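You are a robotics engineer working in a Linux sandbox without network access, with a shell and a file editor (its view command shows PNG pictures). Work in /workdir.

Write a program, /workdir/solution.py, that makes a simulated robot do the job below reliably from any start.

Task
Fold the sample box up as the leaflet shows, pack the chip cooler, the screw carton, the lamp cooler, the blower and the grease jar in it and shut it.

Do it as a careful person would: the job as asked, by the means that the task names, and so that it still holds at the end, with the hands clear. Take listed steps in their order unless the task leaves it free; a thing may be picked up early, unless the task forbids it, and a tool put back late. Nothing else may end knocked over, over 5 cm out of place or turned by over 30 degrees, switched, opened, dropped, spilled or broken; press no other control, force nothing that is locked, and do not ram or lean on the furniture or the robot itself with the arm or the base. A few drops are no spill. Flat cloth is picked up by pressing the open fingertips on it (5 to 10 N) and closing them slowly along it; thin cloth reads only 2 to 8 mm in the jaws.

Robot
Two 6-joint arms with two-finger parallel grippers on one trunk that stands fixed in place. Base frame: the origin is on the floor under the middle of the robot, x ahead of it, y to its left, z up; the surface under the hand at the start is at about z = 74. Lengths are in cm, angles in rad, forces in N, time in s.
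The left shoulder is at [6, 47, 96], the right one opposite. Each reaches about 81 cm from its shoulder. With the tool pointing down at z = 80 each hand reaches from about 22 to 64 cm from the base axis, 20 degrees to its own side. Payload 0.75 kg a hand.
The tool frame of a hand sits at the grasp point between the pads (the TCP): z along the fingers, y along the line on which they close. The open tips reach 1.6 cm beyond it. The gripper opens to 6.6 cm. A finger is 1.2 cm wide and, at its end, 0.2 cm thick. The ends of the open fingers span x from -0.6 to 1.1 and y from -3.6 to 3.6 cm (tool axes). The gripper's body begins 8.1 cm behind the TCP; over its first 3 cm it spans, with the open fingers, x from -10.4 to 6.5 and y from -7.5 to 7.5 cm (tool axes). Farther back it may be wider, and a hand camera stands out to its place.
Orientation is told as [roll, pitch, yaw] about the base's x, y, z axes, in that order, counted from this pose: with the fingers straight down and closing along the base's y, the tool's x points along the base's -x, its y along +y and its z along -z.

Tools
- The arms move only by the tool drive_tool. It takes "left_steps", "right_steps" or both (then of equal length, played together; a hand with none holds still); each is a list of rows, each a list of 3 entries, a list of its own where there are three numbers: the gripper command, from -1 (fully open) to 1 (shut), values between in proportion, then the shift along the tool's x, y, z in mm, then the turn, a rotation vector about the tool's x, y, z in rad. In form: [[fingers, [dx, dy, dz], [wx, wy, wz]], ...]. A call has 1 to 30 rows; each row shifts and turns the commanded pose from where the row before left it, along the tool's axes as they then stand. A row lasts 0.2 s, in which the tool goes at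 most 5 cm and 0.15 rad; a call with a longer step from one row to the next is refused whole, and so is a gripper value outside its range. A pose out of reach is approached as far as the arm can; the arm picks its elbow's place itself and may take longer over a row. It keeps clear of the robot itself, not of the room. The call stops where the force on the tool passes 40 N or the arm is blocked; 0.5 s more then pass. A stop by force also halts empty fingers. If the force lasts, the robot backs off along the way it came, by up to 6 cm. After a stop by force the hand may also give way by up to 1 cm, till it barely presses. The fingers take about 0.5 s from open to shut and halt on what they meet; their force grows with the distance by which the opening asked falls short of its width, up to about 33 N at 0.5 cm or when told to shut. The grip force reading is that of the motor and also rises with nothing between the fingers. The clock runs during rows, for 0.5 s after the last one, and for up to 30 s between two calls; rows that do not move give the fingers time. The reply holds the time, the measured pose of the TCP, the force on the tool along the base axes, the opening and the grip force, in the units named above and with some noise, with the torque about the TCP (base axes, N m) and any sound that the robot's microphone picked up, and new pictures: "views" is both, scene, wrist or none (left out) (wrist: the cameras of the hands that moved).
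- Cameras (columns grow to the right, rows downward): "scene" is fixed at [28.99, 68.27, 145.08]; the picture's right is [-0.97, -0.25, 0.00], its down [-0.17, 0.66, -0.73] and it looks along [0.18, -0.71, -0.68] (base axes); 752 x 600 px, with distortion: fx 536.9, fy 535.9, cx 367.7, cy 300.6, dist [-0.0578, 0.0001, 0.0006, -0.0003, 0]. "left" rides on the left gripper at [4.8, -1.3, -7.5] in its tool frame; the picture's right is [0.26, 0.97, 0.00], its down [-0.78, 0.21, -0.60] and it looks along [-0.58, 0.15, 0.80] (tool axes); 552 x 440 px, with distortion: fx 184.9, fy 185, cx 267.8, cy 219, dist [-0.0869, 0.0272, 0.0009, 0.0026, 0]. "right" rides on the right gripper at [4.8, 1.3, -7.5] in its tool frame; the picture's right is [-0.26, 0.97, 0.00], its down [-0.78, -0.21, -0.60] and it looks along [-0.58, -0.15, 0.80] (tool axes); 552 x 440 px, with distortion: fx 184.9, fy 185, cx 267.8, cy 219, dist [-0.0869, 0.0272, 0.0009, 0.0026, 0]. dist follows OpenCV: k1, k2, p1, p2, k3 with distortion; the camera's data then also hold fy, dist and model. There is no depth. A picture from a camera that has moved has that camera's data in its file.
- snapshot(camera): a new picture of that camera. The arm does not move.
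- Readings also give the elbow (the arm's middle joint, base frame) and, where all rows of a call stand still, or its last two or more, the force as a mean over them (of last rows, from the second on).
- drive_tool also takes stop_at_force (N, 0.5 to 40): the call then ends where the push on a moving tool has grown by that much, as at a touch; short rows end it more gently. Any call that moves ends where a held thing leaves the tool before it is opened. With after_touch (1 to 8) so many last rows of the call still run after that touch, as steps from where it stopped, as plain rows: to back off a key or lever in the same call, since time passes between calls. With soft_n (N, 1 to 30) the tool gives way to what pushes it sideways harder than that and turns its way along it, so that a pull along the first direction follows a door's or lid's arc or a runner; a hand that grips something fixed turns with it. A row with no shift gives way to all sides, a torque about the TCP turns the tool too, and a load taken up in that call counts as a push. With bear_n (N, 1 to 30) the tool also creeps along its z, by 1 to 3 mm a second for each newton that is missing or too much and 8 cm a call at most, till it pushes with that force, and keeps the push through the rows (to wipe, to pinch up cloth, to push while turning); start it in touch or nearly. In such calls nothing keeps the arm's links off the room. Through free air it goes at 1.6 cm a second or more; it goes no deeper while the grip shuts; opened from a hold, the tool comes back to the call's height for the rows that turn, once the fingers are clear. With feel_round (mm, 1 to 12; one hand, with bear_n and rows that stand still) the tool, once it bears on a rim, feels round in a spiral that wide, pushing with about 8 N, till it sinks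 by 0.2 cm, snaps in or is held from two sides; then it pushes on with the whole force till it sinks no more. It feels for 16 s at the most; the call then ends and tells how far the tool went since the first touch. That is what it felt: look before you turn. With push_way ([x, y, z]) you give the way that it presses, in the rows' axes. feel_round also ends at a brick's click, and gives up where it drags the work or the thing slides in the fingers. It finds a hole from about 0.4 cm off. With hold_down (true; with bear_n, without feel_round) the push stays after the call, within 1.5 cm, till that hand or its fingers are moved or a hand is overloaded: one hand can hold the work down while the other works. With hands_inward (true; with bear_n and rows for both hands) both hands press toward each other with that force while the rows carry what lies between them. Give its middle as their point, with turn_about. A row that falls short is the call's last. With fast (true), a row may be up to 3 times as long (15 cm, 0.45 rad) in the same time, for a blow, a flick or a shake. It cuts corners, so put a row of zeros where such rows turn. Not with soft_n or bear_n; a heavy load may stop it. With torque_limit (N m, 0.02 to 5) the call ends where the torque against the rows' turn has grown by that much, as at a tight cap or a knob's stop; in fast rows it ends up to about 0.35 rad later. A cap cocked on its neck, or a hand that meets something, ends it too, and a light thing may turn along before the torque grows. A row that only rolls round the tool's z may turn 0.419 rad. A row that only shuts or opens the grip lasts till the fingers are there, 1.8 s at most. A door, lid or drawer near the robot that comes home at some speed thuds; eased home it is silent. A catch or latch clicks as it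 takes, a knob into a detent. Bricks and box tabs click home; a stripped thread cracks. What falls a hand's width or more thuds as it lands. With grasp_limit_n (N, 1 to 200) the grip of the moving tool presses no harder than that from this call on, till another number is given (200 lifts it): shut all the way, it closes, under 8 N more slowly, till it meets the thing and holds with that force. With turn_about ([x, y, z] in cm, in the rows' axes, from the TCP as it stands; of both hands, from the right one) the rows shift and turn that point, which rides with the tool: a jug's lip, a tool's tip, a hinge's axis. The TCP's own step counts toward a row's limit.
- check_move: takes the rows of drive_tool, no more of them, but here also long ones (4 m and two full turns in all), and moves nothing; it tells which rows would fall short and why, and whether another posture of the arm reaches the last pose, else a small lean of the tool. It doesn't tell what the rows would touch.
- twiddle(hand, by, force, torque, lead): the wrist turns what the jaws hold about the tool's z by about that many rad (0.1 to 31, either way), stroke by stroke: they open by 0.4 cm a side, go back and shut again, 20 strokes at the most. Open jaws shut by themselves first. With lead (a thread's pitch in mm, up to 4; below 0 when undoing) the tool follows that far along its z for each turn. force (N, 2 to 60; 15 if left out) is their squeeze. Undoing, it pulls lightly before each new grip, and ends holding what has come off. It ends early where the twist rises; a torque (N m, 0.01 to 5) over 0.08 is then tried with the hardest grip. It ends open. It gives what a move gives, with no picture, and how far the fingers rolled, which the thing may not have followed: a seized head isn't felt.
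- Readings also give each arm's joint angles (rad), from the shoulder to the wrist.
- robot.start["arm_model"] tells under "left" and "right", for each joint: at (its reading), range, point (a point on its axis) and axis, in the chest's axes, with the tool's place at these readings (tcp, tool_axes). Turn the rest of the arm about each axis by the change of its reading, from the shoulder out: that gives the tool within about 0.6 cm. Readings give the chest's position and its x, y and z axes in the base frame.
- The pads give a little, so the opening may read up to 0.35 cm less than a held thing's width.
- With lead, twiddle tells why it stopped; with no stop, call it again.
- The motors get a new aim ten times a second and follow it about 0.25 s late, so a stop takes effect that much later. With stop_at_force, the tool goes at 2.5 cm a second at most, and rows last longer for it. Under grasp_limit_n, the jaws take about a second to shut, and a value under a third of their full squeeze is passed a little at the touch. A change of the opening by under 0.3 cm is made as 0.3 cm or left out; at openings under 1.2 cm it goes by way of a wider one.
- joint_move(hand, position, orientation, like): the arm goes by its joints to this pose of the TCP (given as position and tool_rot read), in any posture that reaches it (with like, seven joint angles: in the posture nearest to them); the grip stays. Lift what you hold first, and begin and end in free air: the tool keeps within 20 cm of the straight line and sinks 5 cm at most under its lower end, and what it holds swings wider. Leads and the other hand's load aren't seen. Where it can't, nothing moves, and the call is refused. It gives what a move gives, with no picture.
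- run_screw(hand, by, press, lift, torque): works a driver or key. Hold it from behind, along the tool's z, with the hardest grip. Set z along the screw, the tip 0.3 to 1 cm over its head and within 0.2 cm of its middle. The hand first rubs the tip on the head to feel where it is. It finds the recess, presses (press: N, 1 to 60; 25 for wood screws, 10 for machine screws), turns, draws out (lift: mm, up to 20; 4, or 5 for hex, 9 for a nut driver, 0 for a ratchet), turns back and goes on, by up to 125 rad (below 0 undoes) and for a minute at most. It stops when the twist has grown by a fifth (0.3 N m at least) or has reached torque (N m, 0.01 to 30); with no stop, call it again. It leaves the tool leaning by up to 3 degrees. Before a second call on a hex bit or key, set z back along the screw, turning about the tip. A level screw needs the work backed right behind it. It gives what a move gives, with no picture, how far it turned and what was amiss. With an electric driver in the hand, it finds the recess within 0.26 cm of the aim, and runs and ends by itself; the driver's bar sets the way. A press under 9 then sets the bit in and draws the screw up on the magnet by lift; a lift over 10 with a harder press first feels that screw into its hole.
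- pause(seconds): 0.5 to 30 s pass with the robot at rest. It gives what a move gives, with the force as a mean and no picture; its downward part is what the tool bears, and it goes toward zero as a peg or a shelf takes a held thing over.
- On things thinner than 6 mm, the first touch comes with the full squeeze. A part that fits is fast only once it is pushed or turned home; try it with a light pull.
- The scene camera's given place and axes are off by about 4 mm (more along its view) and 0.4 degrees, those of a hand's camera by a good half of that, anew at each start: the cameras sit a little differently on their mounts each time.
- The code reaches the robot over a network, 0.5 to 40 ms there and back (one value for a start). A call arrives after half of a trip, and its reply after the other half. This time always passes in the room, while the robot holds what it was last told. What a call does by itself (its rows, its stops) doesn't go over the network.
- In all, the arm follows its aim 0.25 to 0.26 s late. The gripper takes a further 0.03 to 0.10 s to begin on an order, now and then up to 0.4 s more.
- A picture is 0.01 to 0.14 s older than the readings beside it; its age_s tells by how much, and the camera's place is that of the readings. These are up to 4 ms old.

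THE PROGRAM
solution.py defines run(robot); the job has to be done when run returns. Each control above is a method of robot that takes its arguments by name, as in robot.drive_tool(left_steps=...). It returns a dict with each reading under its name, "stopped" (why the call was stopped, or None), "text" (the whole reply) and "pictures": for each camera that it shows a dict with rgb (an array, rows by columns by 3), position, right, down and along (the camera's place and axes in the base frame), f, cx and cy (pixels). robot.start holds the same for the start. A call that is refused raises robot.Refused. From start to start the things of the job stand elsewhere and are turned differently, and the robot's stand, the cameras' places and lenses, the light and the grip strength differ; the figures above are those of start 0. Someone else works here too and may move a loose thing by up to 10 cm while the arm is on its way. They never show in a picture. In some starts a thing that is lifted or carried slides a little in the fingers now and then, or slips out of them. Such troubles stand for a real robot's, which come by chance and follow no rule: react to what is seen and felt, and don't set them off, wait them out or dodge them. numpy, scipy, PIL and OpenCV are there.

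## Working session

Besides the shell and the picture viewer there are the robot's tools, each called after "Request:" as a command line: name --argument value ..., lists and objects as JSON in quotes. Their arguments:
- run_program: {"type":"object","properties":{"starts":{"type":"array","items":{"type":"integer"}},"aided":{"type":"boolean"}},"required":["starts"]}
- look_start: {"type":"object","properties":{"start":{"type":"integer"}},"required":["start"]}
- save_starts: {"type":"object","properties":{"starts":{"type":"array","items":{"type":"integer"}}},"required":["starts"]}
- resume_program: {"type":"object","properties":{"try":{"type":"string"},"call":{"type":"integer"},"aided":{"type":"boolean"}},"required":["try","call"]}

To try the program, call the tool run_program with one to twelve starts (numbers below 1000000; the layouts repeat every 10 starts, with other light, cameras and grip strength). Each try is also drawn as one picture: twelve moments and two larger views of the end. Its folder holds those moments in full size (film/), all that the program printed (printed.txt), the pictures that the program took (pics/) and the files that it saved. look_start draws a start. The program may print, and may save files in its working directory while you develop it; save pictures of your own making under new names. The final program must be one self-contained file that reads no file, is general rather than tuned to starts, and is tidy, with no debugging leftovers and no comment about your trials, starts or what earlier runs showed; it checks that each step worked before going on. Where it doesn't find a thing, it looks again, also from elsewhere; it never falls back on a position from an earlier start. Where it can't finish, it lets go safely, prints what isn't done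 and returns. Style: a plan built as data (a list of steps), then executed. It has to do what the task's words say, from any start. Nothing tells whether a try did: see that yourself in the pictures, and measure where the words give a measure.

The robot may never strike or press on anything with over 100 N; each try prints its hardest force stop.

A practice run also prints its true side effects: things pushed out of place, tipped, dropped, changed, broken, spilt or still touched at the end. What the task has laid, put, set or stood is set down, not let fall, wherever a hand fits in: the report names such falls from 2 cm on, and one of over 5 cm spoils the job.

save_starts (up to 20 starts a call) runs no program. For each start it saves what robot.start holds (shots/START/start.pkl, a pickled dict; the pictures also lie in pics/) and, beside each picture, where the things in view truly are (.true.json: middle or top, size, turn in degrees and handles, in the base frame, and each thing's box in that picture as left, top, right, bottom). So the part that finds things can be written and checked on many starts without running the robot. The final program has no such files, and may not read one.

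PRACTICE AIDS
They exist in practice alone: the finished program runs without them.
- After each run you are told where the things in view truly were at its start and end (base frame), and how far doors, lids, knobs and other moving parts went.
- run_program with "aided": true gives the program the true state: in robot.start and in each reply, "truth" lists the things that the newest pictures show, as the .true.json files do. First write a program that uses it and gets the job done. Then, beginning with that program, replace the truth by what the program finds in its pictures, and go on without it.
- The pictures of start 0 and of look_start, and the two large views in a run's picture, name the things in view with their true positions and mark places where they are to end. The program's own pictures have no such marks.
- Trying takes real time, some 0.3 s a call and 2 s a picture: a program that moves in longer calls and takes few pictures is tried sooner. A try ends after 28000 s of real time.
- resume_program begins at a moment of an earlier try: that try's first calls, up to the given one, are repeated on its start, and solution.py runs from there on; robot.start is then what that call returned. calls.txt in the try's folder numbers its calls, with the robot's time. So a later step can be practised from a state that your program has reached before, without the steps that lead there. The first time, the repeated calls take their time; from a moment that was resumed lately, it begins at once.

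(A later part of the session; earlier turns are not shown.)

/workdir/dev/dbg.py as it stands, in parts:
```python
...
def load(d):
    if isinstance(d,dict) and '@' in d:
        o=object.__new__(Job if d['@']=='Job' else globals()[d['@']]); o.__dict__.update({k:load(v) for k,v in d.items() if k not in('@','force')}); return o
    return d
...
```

```bash
cd /workdir; md5sum solution.py /tmp/final_v2.py; cat dev/shut.py; cat dev/plan.py
```

```text
d15c13d0b133a3639f6cf7cf3ccb7231  solution.py
d15c13d0b133a3639f6cf7cf3ccb7231  /tmp/final_v2.py
LID_HELD = (89, 65, 4.5, 54, 5.3)


class Closer(Packer):
    """Shuts the box: the left hand brings the lid over and backs it, the right steers the tuck in."""

    def across_box(s, arm, tips, pitch, toward):
        """Poses with the open fingertips side by side at these points, pointing along the box (y = toward)."""
        ways = [[s.box.pose @ tip_pose(frame(lean(90 * toward, 90 - pitch), [flip, 0, 0]), p) for p in tips] for flip in FLIPS]
        return min(ways, key=lambda poses: effort(arm, poses))

    def lid_push(s, flip, back, lid, d, pitch, gap, off=0.0):
        """The pose in which the upper fingertip touches the lid d from its crease, or, below zero, the back wall."""
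        R = s.box.pose[:3, :3] @ frame(lean(-90, 90 - pitch), [0, 0, flip])
        spot = xf(s.box.frames(back=back, lid=lid)[IX['lid' if d > 0 else 'back']], [0, HY + WALL + d, -0.25 - off])
        return tip_pose(R, spot, TIP + [0, flip * gap / 2, 0])

    def guide_lid(s, flip, stations, speed=1.5):
        s.rig.move({s.left: [s.lid_push(flip, *station) for station in stations]}, width=[station[4] for station in stations], speed=speed, rest=2)
        where(s, s.left, 'lid')

    def tuck_push(s, flip, lid, angle, off):
        """The pose and opening in which one fingertip is on the tuck's face and the other on the lid's."""
        H, roll = crease(s.box.frames(lid=lid), 'tuck', 0), rad(28)
        front = ry(-rad(angle)) @ [2.8, 0, -0.2 - off]
        gap = max(3.5, (front[2] + 0.25 + off) / math.cos(roll))
        return H @ tip_pose(ry(roll) @ frame([-1, 0, 0], [0, 0, flip]), front, TIP + [0, flip * gap / 2, 0]), gap

    def lower_lid(s):
        """Raises the back wall and brings the lid down till the wings are in, with the left jaws astride its crease."""
        left, right = s.left, s.right
        stop = s.across_box(right, [[0, -HY - 3, 5], [0, -HY - 0.7, 2.5]], 45, 1)
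        back, lid = s.box['back'], s.box['lid']
        if back + lid < 60:
            rise = [(back, lid, 22, 25, 2.5, 2.5), (back, lid, 15, 25, 2.5, 2.5), (back + 15, lid, 14, 28, 2.5), (65, lid, 12, 32, 3), (89, lid + 5, 11, 38, 3)]
        else:
            rise = [(back, lid, 3, 36, 0, 4), (back, lid, 2.5, 36, 0), (62, lid + 5, 2, 35, 0), (62, lid, 0.1, 34, 0), (64, lid, -0.8, 34, 0),
                    (91, lid, -0.8, 36, 0), (91, lid + 5, 0.8, 38, 0)]
        sink = [(89, lid + 5, 4.5, 40, 4), (89, max(40, lid + 5), 4.5, 46, 6.1), (89, 65, 4.5, 54, 6.1), LID_HELD]
        flip = min(FLIPS, key=lambda f: effort(left, [s.lid_push(f, *station) for station in rise + sink]))
        note('lower', flip, round(effort(left, [s.lid_push(flip, *station) for station in rise + sink]), 1), round(effort(right, stop), 1))
        s.go(right, stop[0], width=OPEN)
        s.rig.move({right: stop[1]})
        s.go(left, s.lid_push(flip, *rise[0]), width=rise[0][4], margin=1, grasp_limit_n=200)
        for stations in (rise[1:], sink[:1], sink[1:3], sink[3:]):
            s.guide_lid(flip, stations)
        s.rig.move({right: backed(stop[0], 5)})
        for name in ('near_back', 'far_back', 'near_wing', 'far_wing'):
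            s.box.expect(name, 90, 0)
        return flip

    def expect_lid(s, tuck, doubt):
        s.box.expect('back', 88, 3)
        s.box.expect('lid', 63, 6)
        s.box.expect('tuck', tuck, doubt)

    def bend_tuck(s, flip):
        """Bends the tuck past a right angle, and returns whether it is seen to be so."""
        right, lid, tuck = s.right, s.box['lid'], s.box['tuck']
        path, gaps = zip(*[s.tuck_push(flip, lid, *station) for station in ((tuck, 1.0), (tuck, 0), (max(tuck, 75), 0), (92, 0), (108, 0))])
        s.rig.move({right: list(path[:2])}, width=gaps[:2], speed=1.5, grasp_limit_n=200)
        for T, gap in zip(path[2:], gaps[2:]):
            s.rig.move({right: T}, width=gap, speed=0.7, push={right: right.push + 0.65 * s.box.pose[:3, 1]}, rest=1)
            s.rig.insist(right, 6)
            where(s, right, f'bent {np.round(right.push,1)}')
        s.expect_lid(100, 25)
        s.look(right, slid=0.5)
        return s.box['tuck'] > 88

    def press_home(s, flip, lid_flip):
        """Steers the bent tuck in behind the front wall and presses the lid down; returns whether it went home."""
        left, right = s.left, s.right
        s.rig.move({right: s.tuck_push(flip, 168 - s.box['back'], 108, 0)[0], left: s.lid_push(lid_flip, 89, 78, 4.5, 58, 5.3)}, speed=0.7, rest=2)
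        where(s, right, 'entered')
        s.rig.move({right: backed(right.aim, 6), left: s.lid_push(lid_flip, 89, 88, 4.5, 62, 5.3)}, push={right: [0, 0, 0]}, speed=1.5, rest=2)
        where(s, left, 'down')
        s.box.expect('lid', 88, 4)
        s.box.expect('tuck', 90, 4)
        above, on = s.across_box(right, [[0, -6, WALL + h] for h in (5, 0.5)], 65, 1)
        s.go(right, above, width=OPEN)
        s.rig.move({right: on}, speed=1.0)
        s.rig.move({right: [on] * 2}, push={right: [0, 0, -8]}, rest=2)
        s.rig.dwell(10)
        home = right.now[2, 3] < on[2, 3] + 0.1
        where(s, right, 'pressed')
        s.rig.move({right: above}, push={right: [0, 0, 0]})
        return home

    def tuck_in(s, lid_flip):
        """Gets the tuck in, starting again from the half-shut lid as long as it misses."""
        left, right = s.left, s.right
        s.expect_lid(55, 20)
        flip = min(FLIPS, key=lambda f: effort(right, [s.tuck_push(f, lid, 90, 0)[0] for lid in (65, 78)]))
        note('tuck', flip, round(effort(right, [s.tuck_push(flip, lid, 90, 0)[0] for lid in (65, 78)]), 1))
        for attempt in range(5):
            s.go(right, backed(s.tuck_push(flip, s.box['lid'], s.box['tuck'], 0)[0], 6), width=4, rest=1)
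            s.look(right, left, slid=0.5)
            if s.bend_tuck(flip) and s.press_home(flip, lid_flip):
                return
            s.rig.move({right: backed(right.aim, 7)}, push={right: [0, 0, 0]})
            s.guide_lid(lid_flip, [LID_HELD])
            s.expect_lid(55, 20)
        raise Failed('the tuck does not go in')

    def shut(s):
        """Shuts the lid, and sees that it stays shut when the hands have gone."""
        for attempt in range(3):
            if s.box['back'] > 82 and s.box['back'] + s.box['lid'] > 174:
                return
            s.tuck_in(s.lower_lid())
            s.let_go()
            s.inspect(['back', 'lid', 'tuck'])
        raise Failed('the lid does not stay shut')
class Job(Closer):
    """The whole job, step by step."""

    def carry_out(s, step):
        """Does a step; after a setback it lets go, looks and tries again. Returns why it gave up, if it did."""
        for s.setbacks in range(4):
            try:
                if s.setbacks and s.scene is not None:
                    s.inspect(step.panels)
                step.action(s, *step.args)
                return None
            except (Failed, s.rig.robot.Refused) as trouble:
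                note('SETBACK', trouble)
                reason = str(trouble)
                s.let_go()
        return reason


# Places of the box (x, y, yaw) at which the hands reach the work in question well.
CREASE, NEAR, FAR = (41, 9, -22), (44, 21, 4), (39, 21, 2)
ENDS, FRONT, SEAT, LID = (40, 10, 0), (39, 4, -5), (42, 1, -15), (41, -1, 0)
SIDES, FRONT_PANELS, LID_PANELS = ('near', 'far'), ('front', 'rim', 'inner'), ('back', 'lid')

# A step: what it is for, what does it, with what, and the panels that a setback in it may leave anywhere.
Step = namedtuple('Step', 'purpose action args panels', defaults=((), ()))
PLAN = [
    Step('find the flat box', Job.survey),
    Step('find the things', Job.find_goods),
    Step('bring the flat box within reach', Job.draw_blank),
    Step('get the sides off the table', Job.crease_far, (CREASE, NEAR), SIDES),
    Step('fold up the near side', Job.turn_side, ('near', NEAR, FAR), SIDES),
    Step('raise the far side', Job.lift_far, (44, FAR), SIDES),
    Step('fold up the far side', Job.turn_side, ('far', FAR), SIDES),
    Step('move the box between the hands', Job.move_box, (ENDS,), SIDES),
    Step('fold in the front ears', Job.fold_ears, ('front', 88), ('near_front', 'far_front')),
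    Step('fold in the back ears', Job.fold_ears, ('back', 88), ('near_back', 'far_back')),
    Step('set the far side upright', Job.set_upright, ('far',), SIDES),
    Step('raise the front wall', Job.raise_front, (FRONT,), FRONT_PANELS),
    Step('roll the front wall over and lock it', Job.lock_front, (FRONT, SEAT), FRONT_PANELS + SIDES),
    Step('raise the lid', Job.raise_lid, (LID,), LID_PANELS),
    Step('fold in the near wing', Job.fold_flap, ('near_wing', 85), LID_PANELS + ('near_wing',)),
    Step('fold in the far wing', Job.fold_flap, ('far_wing', 85), LID_PANELS + ('far_wing',)),
    Step('bend the tuck', Job.fold_flap, ('tuck', 45), LID_PANELS + ('tuck',)),
    *[Step('pack the ' + name, Job.pack, (name,)) for name in GOODS],
    Step('check that all five things are in', Job.check_packed),
    Step('shut the box', Job.shut, (), LID_PANELS + ('tuck',)),
]
```

```bash
cd /workdir; ls; ls dev; cat dev/mk.py; cat dev/ver.py; cat dev/nn
```

```text
dev
pics
runs
shots
solution.py
start0
arm.py
base.py
cam.py
dbg.py
dry.py
exp.py
fin.py
fmt.py
fold.py
goods.py
head.py
hold.py
job.py
kin.py
l
lid.py
main.py
mk.py
model.py
mont.py
n
nn
off.py
old
pack.py
parts.bak
parts.main
parts.txt
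plan.py
room.py
see.py
show.py
shut.py
sm
sub.py
track.py
ver.py
walls.py
#!/usr/bin/env python3
"""mk.py [until] [run step] [-v]: builds the dev solution, optionally resuming from a checkpoint"""
import sys,pickle,base64,zlib,glob,os
os.chdir(os.path.dirname(os.path.abspath(__file__)))
a=[x for x in sys.argv[1:] if x!='-v']; blob=None
if len(a)>1:
    d=glob.glob(f'../runs/{a[1]}*')[0]; raw=open(f'{d}/ck{a[2]}.pkl','rb').read(); t=pickle.loads(raw)['time']; blob=base64.b64encode(zlib.compress(raw)).decode()
    c=[l.split() for l in open(d+'/calls.txt') if l[0].isdigit()]
    print('resume',os.path.basename(d),[' '.join(l) for l in c if abs(float(l[1])-t)<.06],t)
parts=[f for f in open('parts.txt').read().split()]
src='\n\n'.join(open(p+'.py').read() for p in parts+['dbg'])
open('../solution.py','w').write(src+f"\nUNTIL={a[0] if a else 99}\nVERBOSE={'-v' in sys.argv}\nBLOB={blob!r}\n")
compile(open('../solution.py').read(),'s','exec')
#!/usr/bin/env python3
"""ver.py RUN: last look into the box and the end view of each start"""
import sys,glob,json,numpy as np
from PIL import Image,ImageDraw
ds=sorted(glob.glob(f'/workdir/runs/{sys.argv[1]}_start*')); S=200; cols=3
m=Image.new('RGB',(cols*2*S,S*((len(ds)+cols-1)//cols)))
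def crop(f,P,r):
    j=json.load(open(f[:-4]+'.json')); d=np.array(P)-j['position']; x,y,z=[d@j[k] for k in('right','down','along')]
    u,v,h=j['cx']+j['f']*x/z,j['cy']+j['f']*y/z,j['f']*r/z
    return Image.open(f).convert('RGB').crop((int(u-h),int(v-h),int(u+h),int(v+h))).resize((S,S),Image.LANCZOS)
for k,d in enumerate(ds):
    R=sorted(glob.glob(d+'/pics/*_right.png'),key=lambda f:int(f.split('/')[-1].split('_')[0]))
    z=lambda f:json.load(open(f[:-4]+'.json'))['position'][2]
    al=lambda f:np.array(json.load(open(f[:-4]+'.json'))['along'])
    a=[f for f in R if 94<z(f)<102 and al(f)@al(R[-1])>0.985][-1]
    b=sorted(glob.glob(d+'/pics/*_left.png'),key=lambda f:int(f.split('/')[-1].split('_')[0]))[-1]
    for i,im in enumerate((crop(a,[41,-1.8,76],13),crop(R[-1],[41,-1.8,78],15))):
        ImageDraw.Draw(im).text((3,3),d.split('start')[-1],fill=(255,255,0)); m.paste(im,(((k%cols)*2+i)*S,(k//cols)*S))
m.save('/tmp/m.png')
#!/bin/bash
# nn RUN [from [to]]: compact notes between steps
d=$(ls -d /workdir/runs/$1* | tail -1)
sed -n "/== ${2:-0} /,/== ${3:-99} /p" $d/notes.txt | sed -E 's/np.float64//g; s/  */ /g; s/\[ /[/g; s/ \]/]/g; s/ fW1( |$)/ /; s/stopped in row/row/; s/: the force on the tool passed its limit at 40 N.*//; s/look#([0-9]+ [0-9]+ [0-9.]+) \[[^]]*\]/look\1/; s/ (nF|fF|nB|fB)(8[5-9]|9[0-2])//g; s/ n8[89] f8[89]//g; s/ F(89|90) R(7[6-9]|8[01]) I(9[89]|10[0-4])//g' | cut -c1-${W:-170}
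```

```bash
cd /workdir; ls -d runs/132*; ls runs/132_start508 runs/132_start508/film; tail -30 runs/132_start508/calls.txt; cat runs/132_start508/printed.txt | tail; cat dev/dbg.py
```

```text
runs/132_start500
runs/132_start501
runs/132_start502
runs/132_start503
runs/132_start504
runs/132_start505
runs/132_start506
runs/132_start507
runs/132_start508
runs/132_start509
runs/132_start508:
calls.txt
film
film.png
pics
printed.txt
solution.py

runs/132_start508/film:
00_0s.png
01_101s.png
02_178s.png
03_323s.png
04_393s.png
05_511s.png
06_626s.png
07_680s.png
08_763s.png
09_844s.png
10_931s.png
11_933s.png
472 874.5 s drive_tool
473 875.4 s drive_tool
474 876.5 s drive_tool
475 877.5 s drive_tool
476 878.6 s drive_tool
477 878.6 s snapshot
478 878.7 s snapshot
479 882.0 s drive_tool
480 883.7 s drive_tool
481 888.4 s drive_tool
482 889.9 s drive_tool
483 891.2 s drive_tool
484 901.7 s pause
485 902.9 s drive_tool
486 904.4 s drive_tool
487 905.9 s drive_tool
488 909.5 s drive_tool
489 910.8 s drive_tool
490 912.3 s drive_tool
491 916.7 s drive_tool
492 920.5 s drive_tool
493 920.5 s snapshot
494 924.1 s drive_tool
495 927.7 s drive_tool
496 927.7 s snapshot
497 931.1 s drive_tool
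498 931.1 s snapshot
499 931.8 s snapshot
500 932.4 s snapshot
501 933.1 s snapshot
The box is folded, packed and shut.
import pickle,base64,zlib
TN={'near':'left side','far':'right side','near_front':'left front ear','far_front':'right front ear','near_back':'left back ear','far_back':'right back ear','front':'front wall','rim':'wall top','inner':'inner wall','back':'back wall','lid':'lid','near_wing':'left lid wing','far_wing':'right lid wing','tuck':'lid flap'}
TG={}; TQ=np.zeros(15); TB=[0,0,0]; SHOTS=[]; BENCH=[]
def tq(r):
    for t in r.get('truth',[]):
        if t['name'] in GOODS: TG[t['name']]=t
        if t['name']=='sample box': TB[:]=[*t['centre'][:2],t['yaw']]
        for k,v in TN.items():
            if t['name']=='sample box '+v: TQ[IX[k]]=t['now']
    return TQ
SH=dict(zip(NAMES,'B n f nF fF nB fB F R I K L nW fW T'.split()))
def angles(q): return ' '.join(f"{SH[n]}{v:.0f}" for n,v in zip(NAMES,q) if abs(v)>1)
LINES=[]; TEXT=[]
def note(*a):
    line=f"{BENCH[0].rig.last['time_s']:.0f} "+' '.join(map(str,a)); LINES.append(line)

def note_if(c,*a):
    if c: note(*a)
def seen(s,sights,count,share,tries):
    q=tq(s.rig.robot.lasttruth); b=s.box.state
    note(f"look#{len(SHOTS)} {count} {share:.2f}{'' if tries==1 else ' x%d'%tries} {np.round(b[:3],1)} {angles(b[3:])} | d{np.round(b[:3]-TB,1)} {angles(q)}")
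    SHOTS.append(dict(state=b.copy(),doubt=s.box.doubt.copy(),truth=(list(TB),q.copy()),views=[dict(png=cv2.imencode('.png',np.uint8(np.clip(v.view.rgb,0,255)))[1],T=v.view.T,K=v.view.K,d=v.view.d) for v in sights]))
def spotted(s,view,name,place,quality):
    t=[t for t in s.rig.robot.lasttruth.get('truth',[]) if t['name']==name]
    if SPOT: note('see',view.arm.hand[0] if view.arm else 's',name[:4],f'{quality:.2f}',None if place is None else np.round(place,1),*([np.round(t[0]['centre'],1),t[0]['yaw'],'tilt%s'%t[0].get('tilt')] if t else []))
SPOT=False
def tell(s,a,H,flip,tag):
    T=inv(H)@a.now; i,o=[xf(T,[.38,k*flip*a.gap/2,1.6])[::2] for k in(-1,1)]; r=s.rig.last
    note(f"{tag} {np.round(i,1)} {np.round(o,1)} gap{a.gap} g{r[a.hand+'_grip_force']} F{np.round(a.force)}",angles(tq(r)),np.round(TB,1),'STOP' if r['stopped'] else '')
def torques(s,a,tag):
    r=s.rig.last; J=a.chain.jacobian(a.q); tau=J[:3].T@a.force/100+J[3:].T@np.array(r[a.hand+'_torque']); qc=a.chain.ik(a.cmd,a.q)[0]
    note(tag,'tau',np.round(tau,2),'K*dq',np.round((a.q-qc)*a.STIFF,2),'g',np.round(a.weight(a.q)[1:5],1),'way',a.way,'lever',np.round(J[2,1:3]),'err',np.round((a.q-a.q_aim)*1e3))
def where(s,a,tag):
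    r=s.rig.last; B=inv(s.box.pose)
    if tag[:4] in('carr','grip','at'): tag+=' '+str([(np.round(t['centre'],1).tolist(),t.get('tilt')) for t in TG.values() if np.hypot(*(np.array(t['centre'][:2])-a.now[:2,3]))<3][:1])
    note(f"{tag} {a.hand[0]} tip{np.round(xf(B@a.now,TIP),1)} err{np.round(xf(B@a.now,TIP)-xf(B@a.aim,TIP),1)} gap{a.gap} g{r[a.hand+'_grip_force']} F{np.round(a.force)}"+(f" o{s.other(a).force[2]:.0f}/{s.other(a).read[2,3]:.2f}" if s.other(a).push.any() else ''),angles(tq(r)),np.round(TB,1),'STOP' if r['stopped'] else '')
Arm.force=property(lambda a:np.array(BENCH[0].rig.last[a.hand+'_force']))
class Spy:
    def __init__(s,robot): s.robot=robot; s.start=robot.start; s.Refused=robot.Refused; s.lasttruth={}
    def __getattr__(s,k):
        f=getattr(s.robot,k)
        def call(**kw):
            r=f(**kw)
            if 'truth' in r: s.lasttruth=r; tq(r)
            if r.get('stopped'): note('STOP',k,r['stopped'][:70],np.round(r['left_force']),np.round(r['right_force']))
            odd={a:b for a,b in r.items() if a not in s.start and a not in('stopped','truth','text','pictures','taken','stops so far') and 'mean' not in a and 'allow' not in a and not a.startswith('stopped')}
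            if odd: note('ODD',k,str(odd)[:250])
            return r
        return call
def dump(o):
    if isinstance(o,(Arm,Rig,Bench,Box,Chain)): return {'@':type(o).__name__,**{k:dump(v) for k,v in o.__dict__.items() if k not in('robot','last','left','right','arms')}}
    return o
def checkpoint(s,k):
    pickle.dump(dict(step=k,time=s.rig.last['time_s'],bench=dump(s),arms={h:dump(a) for h,a in s.rig.arms.items()},TQ=TQ,TB=TB),open(f'ck{k}.pkl','wb'))
def load(d):
    if isinstance(d,dict) and '@' in d:
        o=object.__new__(Job if d['@']=='Job' else globals()[d['@']]); o.__dict__.update({k:load(v) for k,v in d.items() if k not in('@','force')}); return o
    return d
def restore(robot,blob):
    c=pickle.loads(zlib.decompress(base64.b64decode(blob))); s=load(c['bench']); g=s.rig
    g.robot,g.last,g.arms=robot,robot.start,{h:load(a) for h,a in c['arms'].items()}
    s.goods=getattr(s,'goods',{}); s.gains=getattr(s,'gains',dict(scene=1.0,left=1.0,right=1.0))
    g.clicks=getattr(g,'clicks',0); s.left,s.right=g.left,g.right=g.arms['left'],g.arms['right']; TQ[:]=c['TQ']; TB[:]=c['TB']
    for a in g.arms.values(): a.update(robot.start); a.finger=0; a.unsure=bool(np.abs(a.push).sum()==0 and (a.width>6 or a.now[2,3]>84))
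    return s,c['step']
def run(robot):
    np.set_printoptions(suppress=True,linewidth=200)
    robot=Spy(robot)
    s,k0=restore(robot,BLOB) if BLOB else (Job(robot),0)
    BENCH[:]=[s]; SHOTS.clear(); LINES.clear()
    try:
        for k,step in list(enumerate(PLAN))[k0:UNTIL]:
            note('==',k,step.action.__name__,*step.args[:1]); why=s.carry_out(step)
            if why: print('FAILED',k,why); break
            checkpoint(s,k+1)
    finally:
        note('END',angles(TQ),'|',*[f"{n[:2]}{np.round(xf(inv(box_pose(*TB)),t['centre']),1)}" for n,t in TG.items()])
        pickle.dump(SHOTS,open('shots.pkl','wb')); open('notes.txt','w').write('\n'.join(LINES)+'\n')
        if VERBOSE: print('\n'.join(LINES[-3:]))
```

```bash
cd /workdir; cat dev/job.py; sed -n 1,200p dev/arm.py
```

```text
class Bench:
    """The robot at its table: getting about, calibrating and keeping track of the box."""

    def __init__(s, robot):
        s.rig = Rig(robot)
        s.left, s.right = s.rig.left, s.rig.right
        s.gains = {camera: balance(picture['rgb']) for camera, picture in robot.start['pictures'].items()}
        s.box, s.scene, s.goods, s.setbacks = None, None, {}, 0

    def other(s, arm):
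        return s.right if arm is s.left else s.left

    def things(s, without=()):
        """Points on the box and the loose things, without the named panels and things."""
        box = [skin(s.box.frames(), without)] if s.box else []
        return np.vstack([[[0, 0, 0]]] + box + [good_points(n, place) for n, place in s.goods.items() if n not in without])

    def go(s, arm, goal, width=None, margin=1.5, **options):
        """Takes a hand to a pose through free air, by way of higher poses where the direct way isn't clear."""
        if arm.unsure:
            s.rig.command(arm, arm.cmd)
        things, start, best = s.things(), arm.aim, (-np.inf, None)
        gaps = {arm.width, arm.width if width is None else width}
        inward = unit(arm.chain.S - start[:3, 3]) * [1, 1, 0]
        for h, back in ((0, 0), (5, 0), (10, 0), (16, 0), (10, 10), (20, 12)):
            via = [pose(T[:3, :3], raised(T, h)[:3, 3] + back * inward) for T in (start, goal)] if h else []
            q = [arm.q_aim] + [arm.joints(T, None)[0] for T in via + [goal]]
            path = []
            for a, b in zip(q, q[1:]):
                n = 1 + int(span(arm.true(a), arm.true(b), 3.0) + 2 * np.abs(b - a).max())
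                path += list(np.linspace(a, b, n + 1)[1:])
            room = [min(clearance(arm, c, g, things, s.other(arm)) for g in gaps) for c in path]
            worth = min(room) - min(margin, room[-1] - 0.1, clearance(arm, q[0], arm.width, things, s.other(arm)) - 0.1)
            if worth > best[0]:
                best = worth, path
            if worth >= 0:
                break
        note_if(best[0] < -0.5, 'tight way', round(best[0], 1))
        return s.rig.move({arm: [arm.true(c) for c in best[1]]}, **{'speed': 4.0, 'free': True, 'width': width, **options})

    def park(s, arm, **options):
        return s.go(arm, tip_pose(frame(lean(0, 0), [0, 1, 0]), [33, 44 * arm.side, 96]), **options)

    def view(s, camera):
        """A picture from a hand's camera or the scene's, placed as calibrated."""
        arm = s.rig.arms.get(camera)
        view = View(s.rig.robot.snapshot(camera=camera)['pictures'][camera], s.gains[camera], arm)
        if arm:
            view.T = arm.now @ view.seat @ arm.mount
        elif s.scene is not None:
            view.T = s.scene
        return view

    def survey_poses(s, arm, count):
        """Easy poses over the blank that differ as much as may be in their joint angles."""
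        rng, options = np.random.default_rng(1), []
        for p in rng.uniform([-12, 5 * arm.side - 13, 6, -180, 0, -180], [12, 5 * arm.side + 13 + 8 * (arm.side > 0), 12, 180, 40, 180], (700, 6)):
            T = tip_pose(frame(lean(p[3], p[4]), lean(p[5], 90)), xf(s.box.pose, p[:3]))
            ahead = units(xf(inv(T), xf(s.box.pose, FLAT)) - [4.8, 0, -7.5])
            if strain(arm, T) < 0.4 and np.sum((ahead[:, 2] > 0.6) & (ahead[:, 0] > -0.55)) > 80:
                options.append((T, arm.joints(T, None)[0] * [3, 3, 3, 1.5, 2, 1]))
        chosen = [options[0]]
        while len(chosen) < count:
            chosen.append(max(options, key=lambda o: min(np.linalg.norm(o[1] - c[1]) for c in chosen)))
        return [T for T, _ in sorted(chosen, key=lambda o: o[1][5])]

    def survey(s):
        """Finds the flat blank and, by looking at it from many poses, how the arms differ from their readings."""
        for arm in (s.left, s.right):
            s.park(arm, width=OPEN)
        for attempt in range(4):
            s.scene, s.box = None, None
            scene = s.view('scene')
            s.box = Box(find_blank(scene))
            first = sight_blank(scene, s.box.pose, 0.005)
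            if not first:
                continue
            sights, fingers = [(scene, *first)], []
            for arm in (s.right, s.left):
                views = []
                for T in s.survey_poses(arm, 8):
                    s.go(arm, T, margin=3, rest=1)
                    views.append(s.view(arm.hand))
                    seen = sight_blank(views[-1], s.box.pose, 0.1)
                    sights += [(views[-1], *seen)] if seen else []
                fingers.append((views[0], sight_fingers(views)))
                s.park(arm)
            last = sight_blank(s.view('scene'), s.box.pose, 0.005)
            still = last and np.abs(xf(last[0] @ inv(first[0]), FLAT) - FLAT)[:, :2].max() < 0.4
            note('survey', [sum(v.arm is a for v, *_ in sights) for a in (s.left, s.right)], still)
            if still and all(sum(v.arm is a for v, *_ in sights) >= 5 for a in (s.left, s.right)):
                s.box = Box(calibrate([s.left, s.right], sights, fingers, s.box.state[:3]))
                s.scene = s.box.pose @ first[0]
                return
        raise Failed('the flat box was not found')

    def look(s, *arms, slid=1.0, earlier=()):
        """Updates the box from the scene's camera, the given hands' and earlier views; returns how well they agree."""
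        sights = [Sight(view) for view in [s.view(c) for c in ['scene'] + [a.hand for a in arms]] + list(earlier)]
        before, tries = (s.box.state.copy(), s.box.doubt.copy()), []
        for doubt, shift in [(slid, (0, 0))] + [(3.0, (x, y)) for x in (0, -6, 6) for y in (0, -6, 6)]:
            s.box.state, s.box.doubt = before[0].copy(), before[1].copy()
            s.box.state[:2] += shift
            count, share = s.box.fit(sights, doubt)
            tries.append((count, share, s.box.state, s.box.doubt))
            if slid <= 0.5 or (share > 0.6 and count > 120):
                break
        count, share, s.box.state, s.box.doubt = max(tries, key=lambda t: t[0])
        seen(s, sights, count, share, len(tries))
        return count

    def approach(s, arm, T, width):
        """Takes a hand to a pose by the box and looks from there; it follows the box if that is found elsewhere."""
        T = inv(s.box.pose) @ T
        for attempt in range(3):
            s.go(arm, s.box.pose @ T, width=width, rest=1)
            s.look(arm)
            if span(arm.aim, s.box.pose @ T, 2.0, 0.2) < 1:
                return

    def hover(s, arm, spot, height):
        """Holds a hand, open, where its camera has a good view of a spot."""
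        azimuth = math.degrees(math.atan2(*(spot - arm.chain.S[:2])[::-1]))
        s.go(arm, tip_pose(frame(lean(azimuth, 15), lean(azimuth + 90, 90)), [*spot, height]), rest=1, width=OPEN)

    def inspect(s, panels):
        """Looks the box over with each hand in turn, when it may have moved and the named panels may stand anyhow."""
        views = []
        for arm in (s.left, s.right):
            s.hover(arm, xf(s.box.pose, [-5, 9 * arm.side, 0])[:2], TABLE + 31 if 'lid' in panels else max(TABLE + 17, s.things()[:, 2].max() + 6))
            views.append(s.view(arm.hand))
            s.park(arm)
        before, tries = s.box.state.copy(), []
        for sprung in (1.0, 0.6, 0.35):
            s.box.state = before.copy()
            for name in panels:
                s.box.expect(name, sprung * s.box[name], 20)
            tries.append((s.look(slid=2.0, earlier=views), s.box.state))
        s.box.state = max(tries, key=lambda t: t[0])[1]
        for name in panels:
            s.box.expect(name, s.box[name], 12)
        s.look(earlier=views)

    def let_go(s):
        """Stops pushing, opens the jaws a little, draws the hands back the way they point and parks them."""
        for arm in sorted((s.left, s.right), key=lambda a: a.push.any()):
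            arm.finger, low = 0, arm.now[2, 3] < TABLE + 20
            with suppress(Failed, s.rig.robot.Refused):
                s.rig.move({arm: arm.aim}, width=min(OPEN, arm.gap + 2.5 * (arm.gap > 0.05)), push={arm: [0, 0, 0]}, grasp_limit_n=200, rest=3)
                s.rig.move({arm: backed(arm.aim, 7 * low)}, speed=1.5)
                s.park(arm, width=OPEN)

    def floor(s, spot):
        x, y, _ = xf(inv(s.box.pose), [*spot, TABLE])
        return TABLE + CARD * (abs(x) < HX and abs(y) < HY)

    def hidden(s, view, place):
        """Whether a hand stands between a camera and a place, so that it may be taken for the thing sought."""
        ray = np.linspace(view.T[:3, 3], place[:3], 100)
        return any(min(body_gap(a.now, a.side, ray), finger_gap(a.now, a.gap, ray)) < 1 for a in (s.left, s.right) if a is not view.arm)

    def sight_goods(s, view, names=GOODS):
        """Takes over the places of the things that a picture shows well, and returns their names."""
        found = []
        for name in names:
            (place, quality), period = find_good(view, name, s.floor), GOODS[name].period
            if quality > 0.7 and not s.hidden(view, place):
                before = s.goods.get(name, place)[3]
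                place[3] = before + (period and (place[3] - before + period / 2) % period - period / 2)
                s.goods[name] = place
                found.append(name)
            spotted(s, view, name, place, quality)
        return found

    def search(s, name):
        """Looks for a thing whose place isn't known, from here and then from elsewhere; returns whether it is found."""
        arm, box = s.right, s.box.state[:2]
        for spot in [None, None, (44, -24), box - [4, 6], (52, -28), (38, -30), box + [2, -3], (46, -14), (34, -14), (48, -40)]:
            if name in s.goods:
                break
            if spot is not None:
                s.hover(arm, spot, TABLE + 15)
            elif arm.width < OPEN:
                s.rig.move({arm: arm.aim}, width=OPEN, rest=2)
            for camera in ('right', 'scene'):
                s.sight_goods(s.view(camera), [n for n in GOODS if n not in s.goods])
        return name in s.goods

    def find_goods(s):
        s.sight_goods(s.view('scene'))
        for name in GOODS:
            s.search(name)
        s.park(s.right)
TIP = np.array([0.38, 0.0, 1.6])
OPEN = 6.6


class Failed(Exception):
    pass


def grip(width):
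    return float(np.clip(1 - 2 * width / OPEN, -1, 1))


class Arm:
    """One arm: follows paths given for its true pose, allowing for sag, friction and calibration."""
    SAG = np.array([0, 5.1, 2.4, 2.4, 2.8, 0]) * 1e-3
    DRAG = np.array([2.7, 6.8, 2.5, 4.0, 3.5, 3.0]) * 1e-3
    STIFF = np.array([167.0, 250, 240, 67, 170, 20])
    LOAD_DRAG = np.array([0, 2.7, 2.8, 0, 2.0, 0]) * 1e-3

    def __init__(s, start, hand):
        s.hand, s.chain = hand, Chain(start, hand)
        s.side = 1 if s.chain.S[1] > 0 else -1
        s.offsets, s.shift, s.mount = np.zeros(6), np.zeros(3), np.eye(4)
        s.width, s.push, s.finger = OPEN, np.zeros(3), 0
        s.bias, s.unsure = np.zeros((2, 6)), True
        s.update(start)
        s.cmd, s.q_aim, s.way = s.resting(), s.q.copy(), np.zeros(6)

    def update(s, r):
        s.read = read_pose(r, s.hand)
        s.q = s.chain.ik(s.read, s.chain.read(r[s.hand + '_joint angles']))[0]
        s.gap, s.grip_force = r[s.hand + '_grip_width'], r[s.hand + '_grip_force']

    def true(s, q):
        T = s.chain.fk(q + s.offsets)
        T[:3, 3] += s.shift
        return T

    def joints(s, T, near):
        q, over = s.chain.ik(pose(T[:3, :3], T[:3, 3] - s.shift), near)
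        return q - s.offsets, over

    @property
    def now(s):
        return s.true(s.q)

    @property
    def aim(s):
        return s.true(s.q_aim)

    def weight(s, q):
        E, W, T, A = s.chain.links(q)
        u, f, z = (E - s.chain.S) / s.chain.L[0], (W - E) / s.chain.L[1], T[:3, 2] - 0.4 * T[:3, 0]
        arms = np.array([z, 3.7 * u + 2.1 * f + z, 2.1 * f + z, z, z, z])
        return np.sum(A * np.cross(arms, [0, 0, -1.0]), 1)

    def lag(s, q, way):
        g = s.weight(q)
        learnt = s.bias[0] * (1 + way) / 2 + s.bias[1] * (1 - way) / 2
        return s.SAG * g - way * (s.DRAG + s.LOAD_DRAG * np.abs(g)) + learnt

    def resting(s):
        """The commanded pose at which the arm stays where it is without pushing."""
        return s.chain.fk(s.q - s.lag(s.q, np.zeros(6)))

    def give(s, q, F, gap):
        """How far the joints give under a force at the fingertip that touches."""
        J, tip = s.chain.jacobian(q), s.chain.fk(q)[:3, :3] @ (TIP + [0, s.finger * gap / 2, 0])
        return (J[:3].T @ F + J[3:].T @ np.cross(tip, F)) / 100 / s.STIFF

    def pressing(s, T, F):
        """The pose to aim at so that the shut fingertips, held up at T, press with force F."""
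        q = s.joints(T, None)[0]
        return s.true(q + s.give(q, np.array(F, float), 0))

    def rows(s, poses, widths, pushes):
        """The grip commands and commanded poses that give these true poses, openings and pushes."""
        out, at = [], s.q_aim
        for T, w, F in zip(poses, widths, pushes):
            q, _ = s.joints(T, s.q_aim)
            turning = np.abs(q - at) > 0.0015
            s.way = np.where(turning, np.sign(q - at), s.way)
            at = np.where(turning, q, at)
            relief = 1 - np.array([0, 0.5, 0, 0, 0, 0]) * min(1.0, -F[2] / 12)
            C = s.chain.fk(q - s.lag(q, s.way * relief) + s.give(q, F, w or s.gap))
            out.append((grip(w), C))
            s.q_aim, s.width, s.push = q, w, F
        return out

    def learn(s):
        """Corrects the sag and friction model by what a move through free air fell short."""
        miss = np.clip(s.q - s.q_aim, -0.012, 0.012)
        s.bias[0] += 0.15 * miss * (s.way > 0) * [1, 1, 1, 0, 1, 0]
        s.bias[1] += 0.15 * miss * (s.way < 0) * [1, 1, 1, 0, 1, 0]


def span(A, B, speed, turn=None):
    """Rows needed from A to B at this speed (cm a row)."""
    D = inv(A) @ B
    return max(np.linalg.norm(D[:3, 3]) / speed, np.linalg.norm(logr(D[:3, :3])) / (turn or min(0.11, 0.08 * speed)))


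class Rig:
    """Both arms, and the calls to the robot that move them."""

    def __init__(s, robot):
        s.robot, s.last = robot, robot.start
        s.arms = {h: Arm(robot.start, h) for h in HANDS}
        s.left, s.right = s.arms['left'], s.arms['right']
        s.clicks = 0

    def move(s, paths, speed=2.0, width=None, push=None, free=False, rest=0, laden=False, **options):
        """Takes one or both hands through their lists of poses (of equal length) together."""
        paths = {a: [a.aim] + list(p if isinstance(p, list) else [p]) for a, p in paths.items()}
        count, times = len(next(iter(paths.values()))), []
        for k in range(count - 1):
            n = max(1, math.ceil(max(span(p[k], p[k + 1], speed) for p in paths.values()) - 1e-6))
            times += [(k, (i + 1) / n) for i in range(n)]
        goals, shares = {}, np.minimum(1, np.arange(1, len(times) + rest + 1) / len(times))
        times += times[-1:] * rest
        for a, p in paths.items():
            w = [a.width] + list(width) if np.ndim(width) else [a.width if width is None else width] * count
            F = np.asarray((push or {}).get(a, a.push), float)
            goals[a] = a.rows([blend(p[k], p[k + 1], t) for k, t in times], [w[k] + t * (w[k + 1] - w[k]) for k, t in times],
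                              [a.push + t * (F - a.push) for t in shares])
        r = s.play(goals, laden, options)
        if free:
            for a in paths:
                a.learn()
        return r

    def play(s, goals, laden, options):
        """Sends each hand's (grip, commanded pose) goals as rows. A stop raises Failed unless a hand is laden."""
        done, total = 0, len(next(iter(goals.values())))
        for _ in range(total + 3):
            steps, at, index = {a: [] for a in goals}, {a: a.cmd for a in goals}, []
            for k in range(done, total):
                n = math.ceil(max(span(at[a], g[k][1], 4.9, 0.147) for a, g in goals.items()) + 1e-9)
                if len(index) + n > 30:
                    break
                for a, g in goals.items():
                    way = [blend(at[a], g[k][1], i / n) for i in range(n + 1)]
                    steps[a] += [row(g[k][0], A, B) for A, B in zip(way, way[1:])]
                    at[a] = way[-1]
                index += [k] * n
            done = index[-1] + 1
            r = s.take(s.robot.drive_tool(**{a.hand + '_steps': rows for a, rows in steps.items()}, **options))
            for a in goals:
                a.cmd = at[a]
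                if r['stopped'] or any(k.startswith(a.hand + ' hand out of reach') for k in r):
                    s.command(a, a.resting())
            for a in s.arms.values():
                if r['stopped'] and a not in goals:
                    s.command(a, a.cmd)
            if r['stopped'] and 'left the tool' in r['stopped'] and not laden:
                done = index[int(re.search(r'row (\d+)', r['stopped'])[1]) - 1]
            elif r['stopped'] or any(np.linalg.norm(a.cmd[:3, 3] - at[a][:3, 3]) > 4 for a in goals):
                for a in goals:
                    a.q_aim, a.way, a.push = a.q.copy(), np.zeros(6), np.zeros(3)
                    a.width = min(a.gap, OPEN) if a.width else 0
                if laden:
                    return dict(r, stopped=r['stopped'] or 'out of reach')
                raise Failed('a hand was stopped on its way')
            if done == total:
                break
        return r

    def command(s, a, T):
        """Sets a hand's commanded pose outright: at the start and after a stop it is only roughly known."""
        angles = Rot.from_matrix(T[:3, :3] @ R0).as_euler('xyz')
        try:
            r = s.robot.joint_move(hand=a.hand, position=T[:3, 3].tolist(), orientation=angles.tolist(), like=list(s.last[a.hand + '_joint angles']))
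            a.unsure = bool(r['stopped'])
        except s.robot.Refused:
            note('refused')
            way = [blend(a.resting(), T, t) for t in np.linspace(0, 1, 4)]
            r = s.robot.drive_tool(**{a.hand + '_steps': [row(grip(a.width), A, B) for A, B in zip(way, way[1:])]})
            a.unsure = True
        s.take(r)
        a.cmd = a.resting() if r['stopped'] else T

    def dwell(s, seconds):
        """Holds still: a crease that is kept bent for some seconds springs back less."""
        return s.take(s.robot.pause(seconds=seconds))

    def relax(s, arm):
        """Makes the pose that a hand has got to its aim, so that it stops straining against what it holds."""
        arm.q_aim = arm.q.copy()
        s.move({arm: arm.aim}, rest=1)

    def insist(s, arm, limit, rounds=2):
        """Pushes harder, up to a limit, while a load keeps the fingertips from their aim; returns what is left."""
        for k in range(rounds + 1):
            miss = xf(arm.aim, TIP) - xf(arm.now, TIP)
            if np.linalg.norm(miss) < 0.25 or k == rounds:
                return np.linalg.norm(miss)
            yields = np.array([xf(arm.true(arm.q + arm.give(arm.q, F, 0)), TIP) - xf(arm.now, TIP) for F in np.eye(3)]).T
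            F = arm.push + np.linalg.solve(yields, miss)
            s.move({arm: arm.aim}, push={arm: F * min(1, limit / np.linalg.norm(F))}, rest=1)
```

```bash
cd /workdir; ls runs/132_start508/pics | tail -20; python3 - <<'E'
import glob,json,numpy as np
from PIL import Image,ImageDraw
def crop(f,P,r,S=330):
    j=json.load(open(f[:-4]+'.json')); d=np.array(P)-j['position']; x,y,z=[d@j[k] for k in('right','down','along')]
    u,v,h=j['cx']+j['f']*x/z,j['cy']+j['f']*y/z,j['f']*r/z
    return Image.open(f).convert('RGB').crop((int(u-h),int(v-h),int(u+h),int(v+h))).resize((S,S),Image.LANCZOS)
m=Image.new('RGB',(330*3,330*3))
for i,st in enumerate((507,508,509)):
    d=f'runs/132_start{st}'
    key=lambda f:int(f.split('/')[-1].split('_')[0])
    for k,c in enumerate(('right','left','scene')):
        f=sorted(glob.glob(d+f'/pics/*_{c}.png'),key=key)[-1]
        m.paste(crop(f,[41,-1.8,78],15),(k*330,i*330))
m.save('/tmp/m2.png')
E
```

```text
499_right.json
499_right.png
500_left.json
500_left.png
508_scene.json
508_scene.png
509_right.json
509_right.png
524_left.json
524_left.png
528_right.json
528_right.png
530_scene.json
530_scene.png
531_scene.json
531_scene.png
532_scene.json
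532_scene.png
533_scene.json
533_scene.png
```

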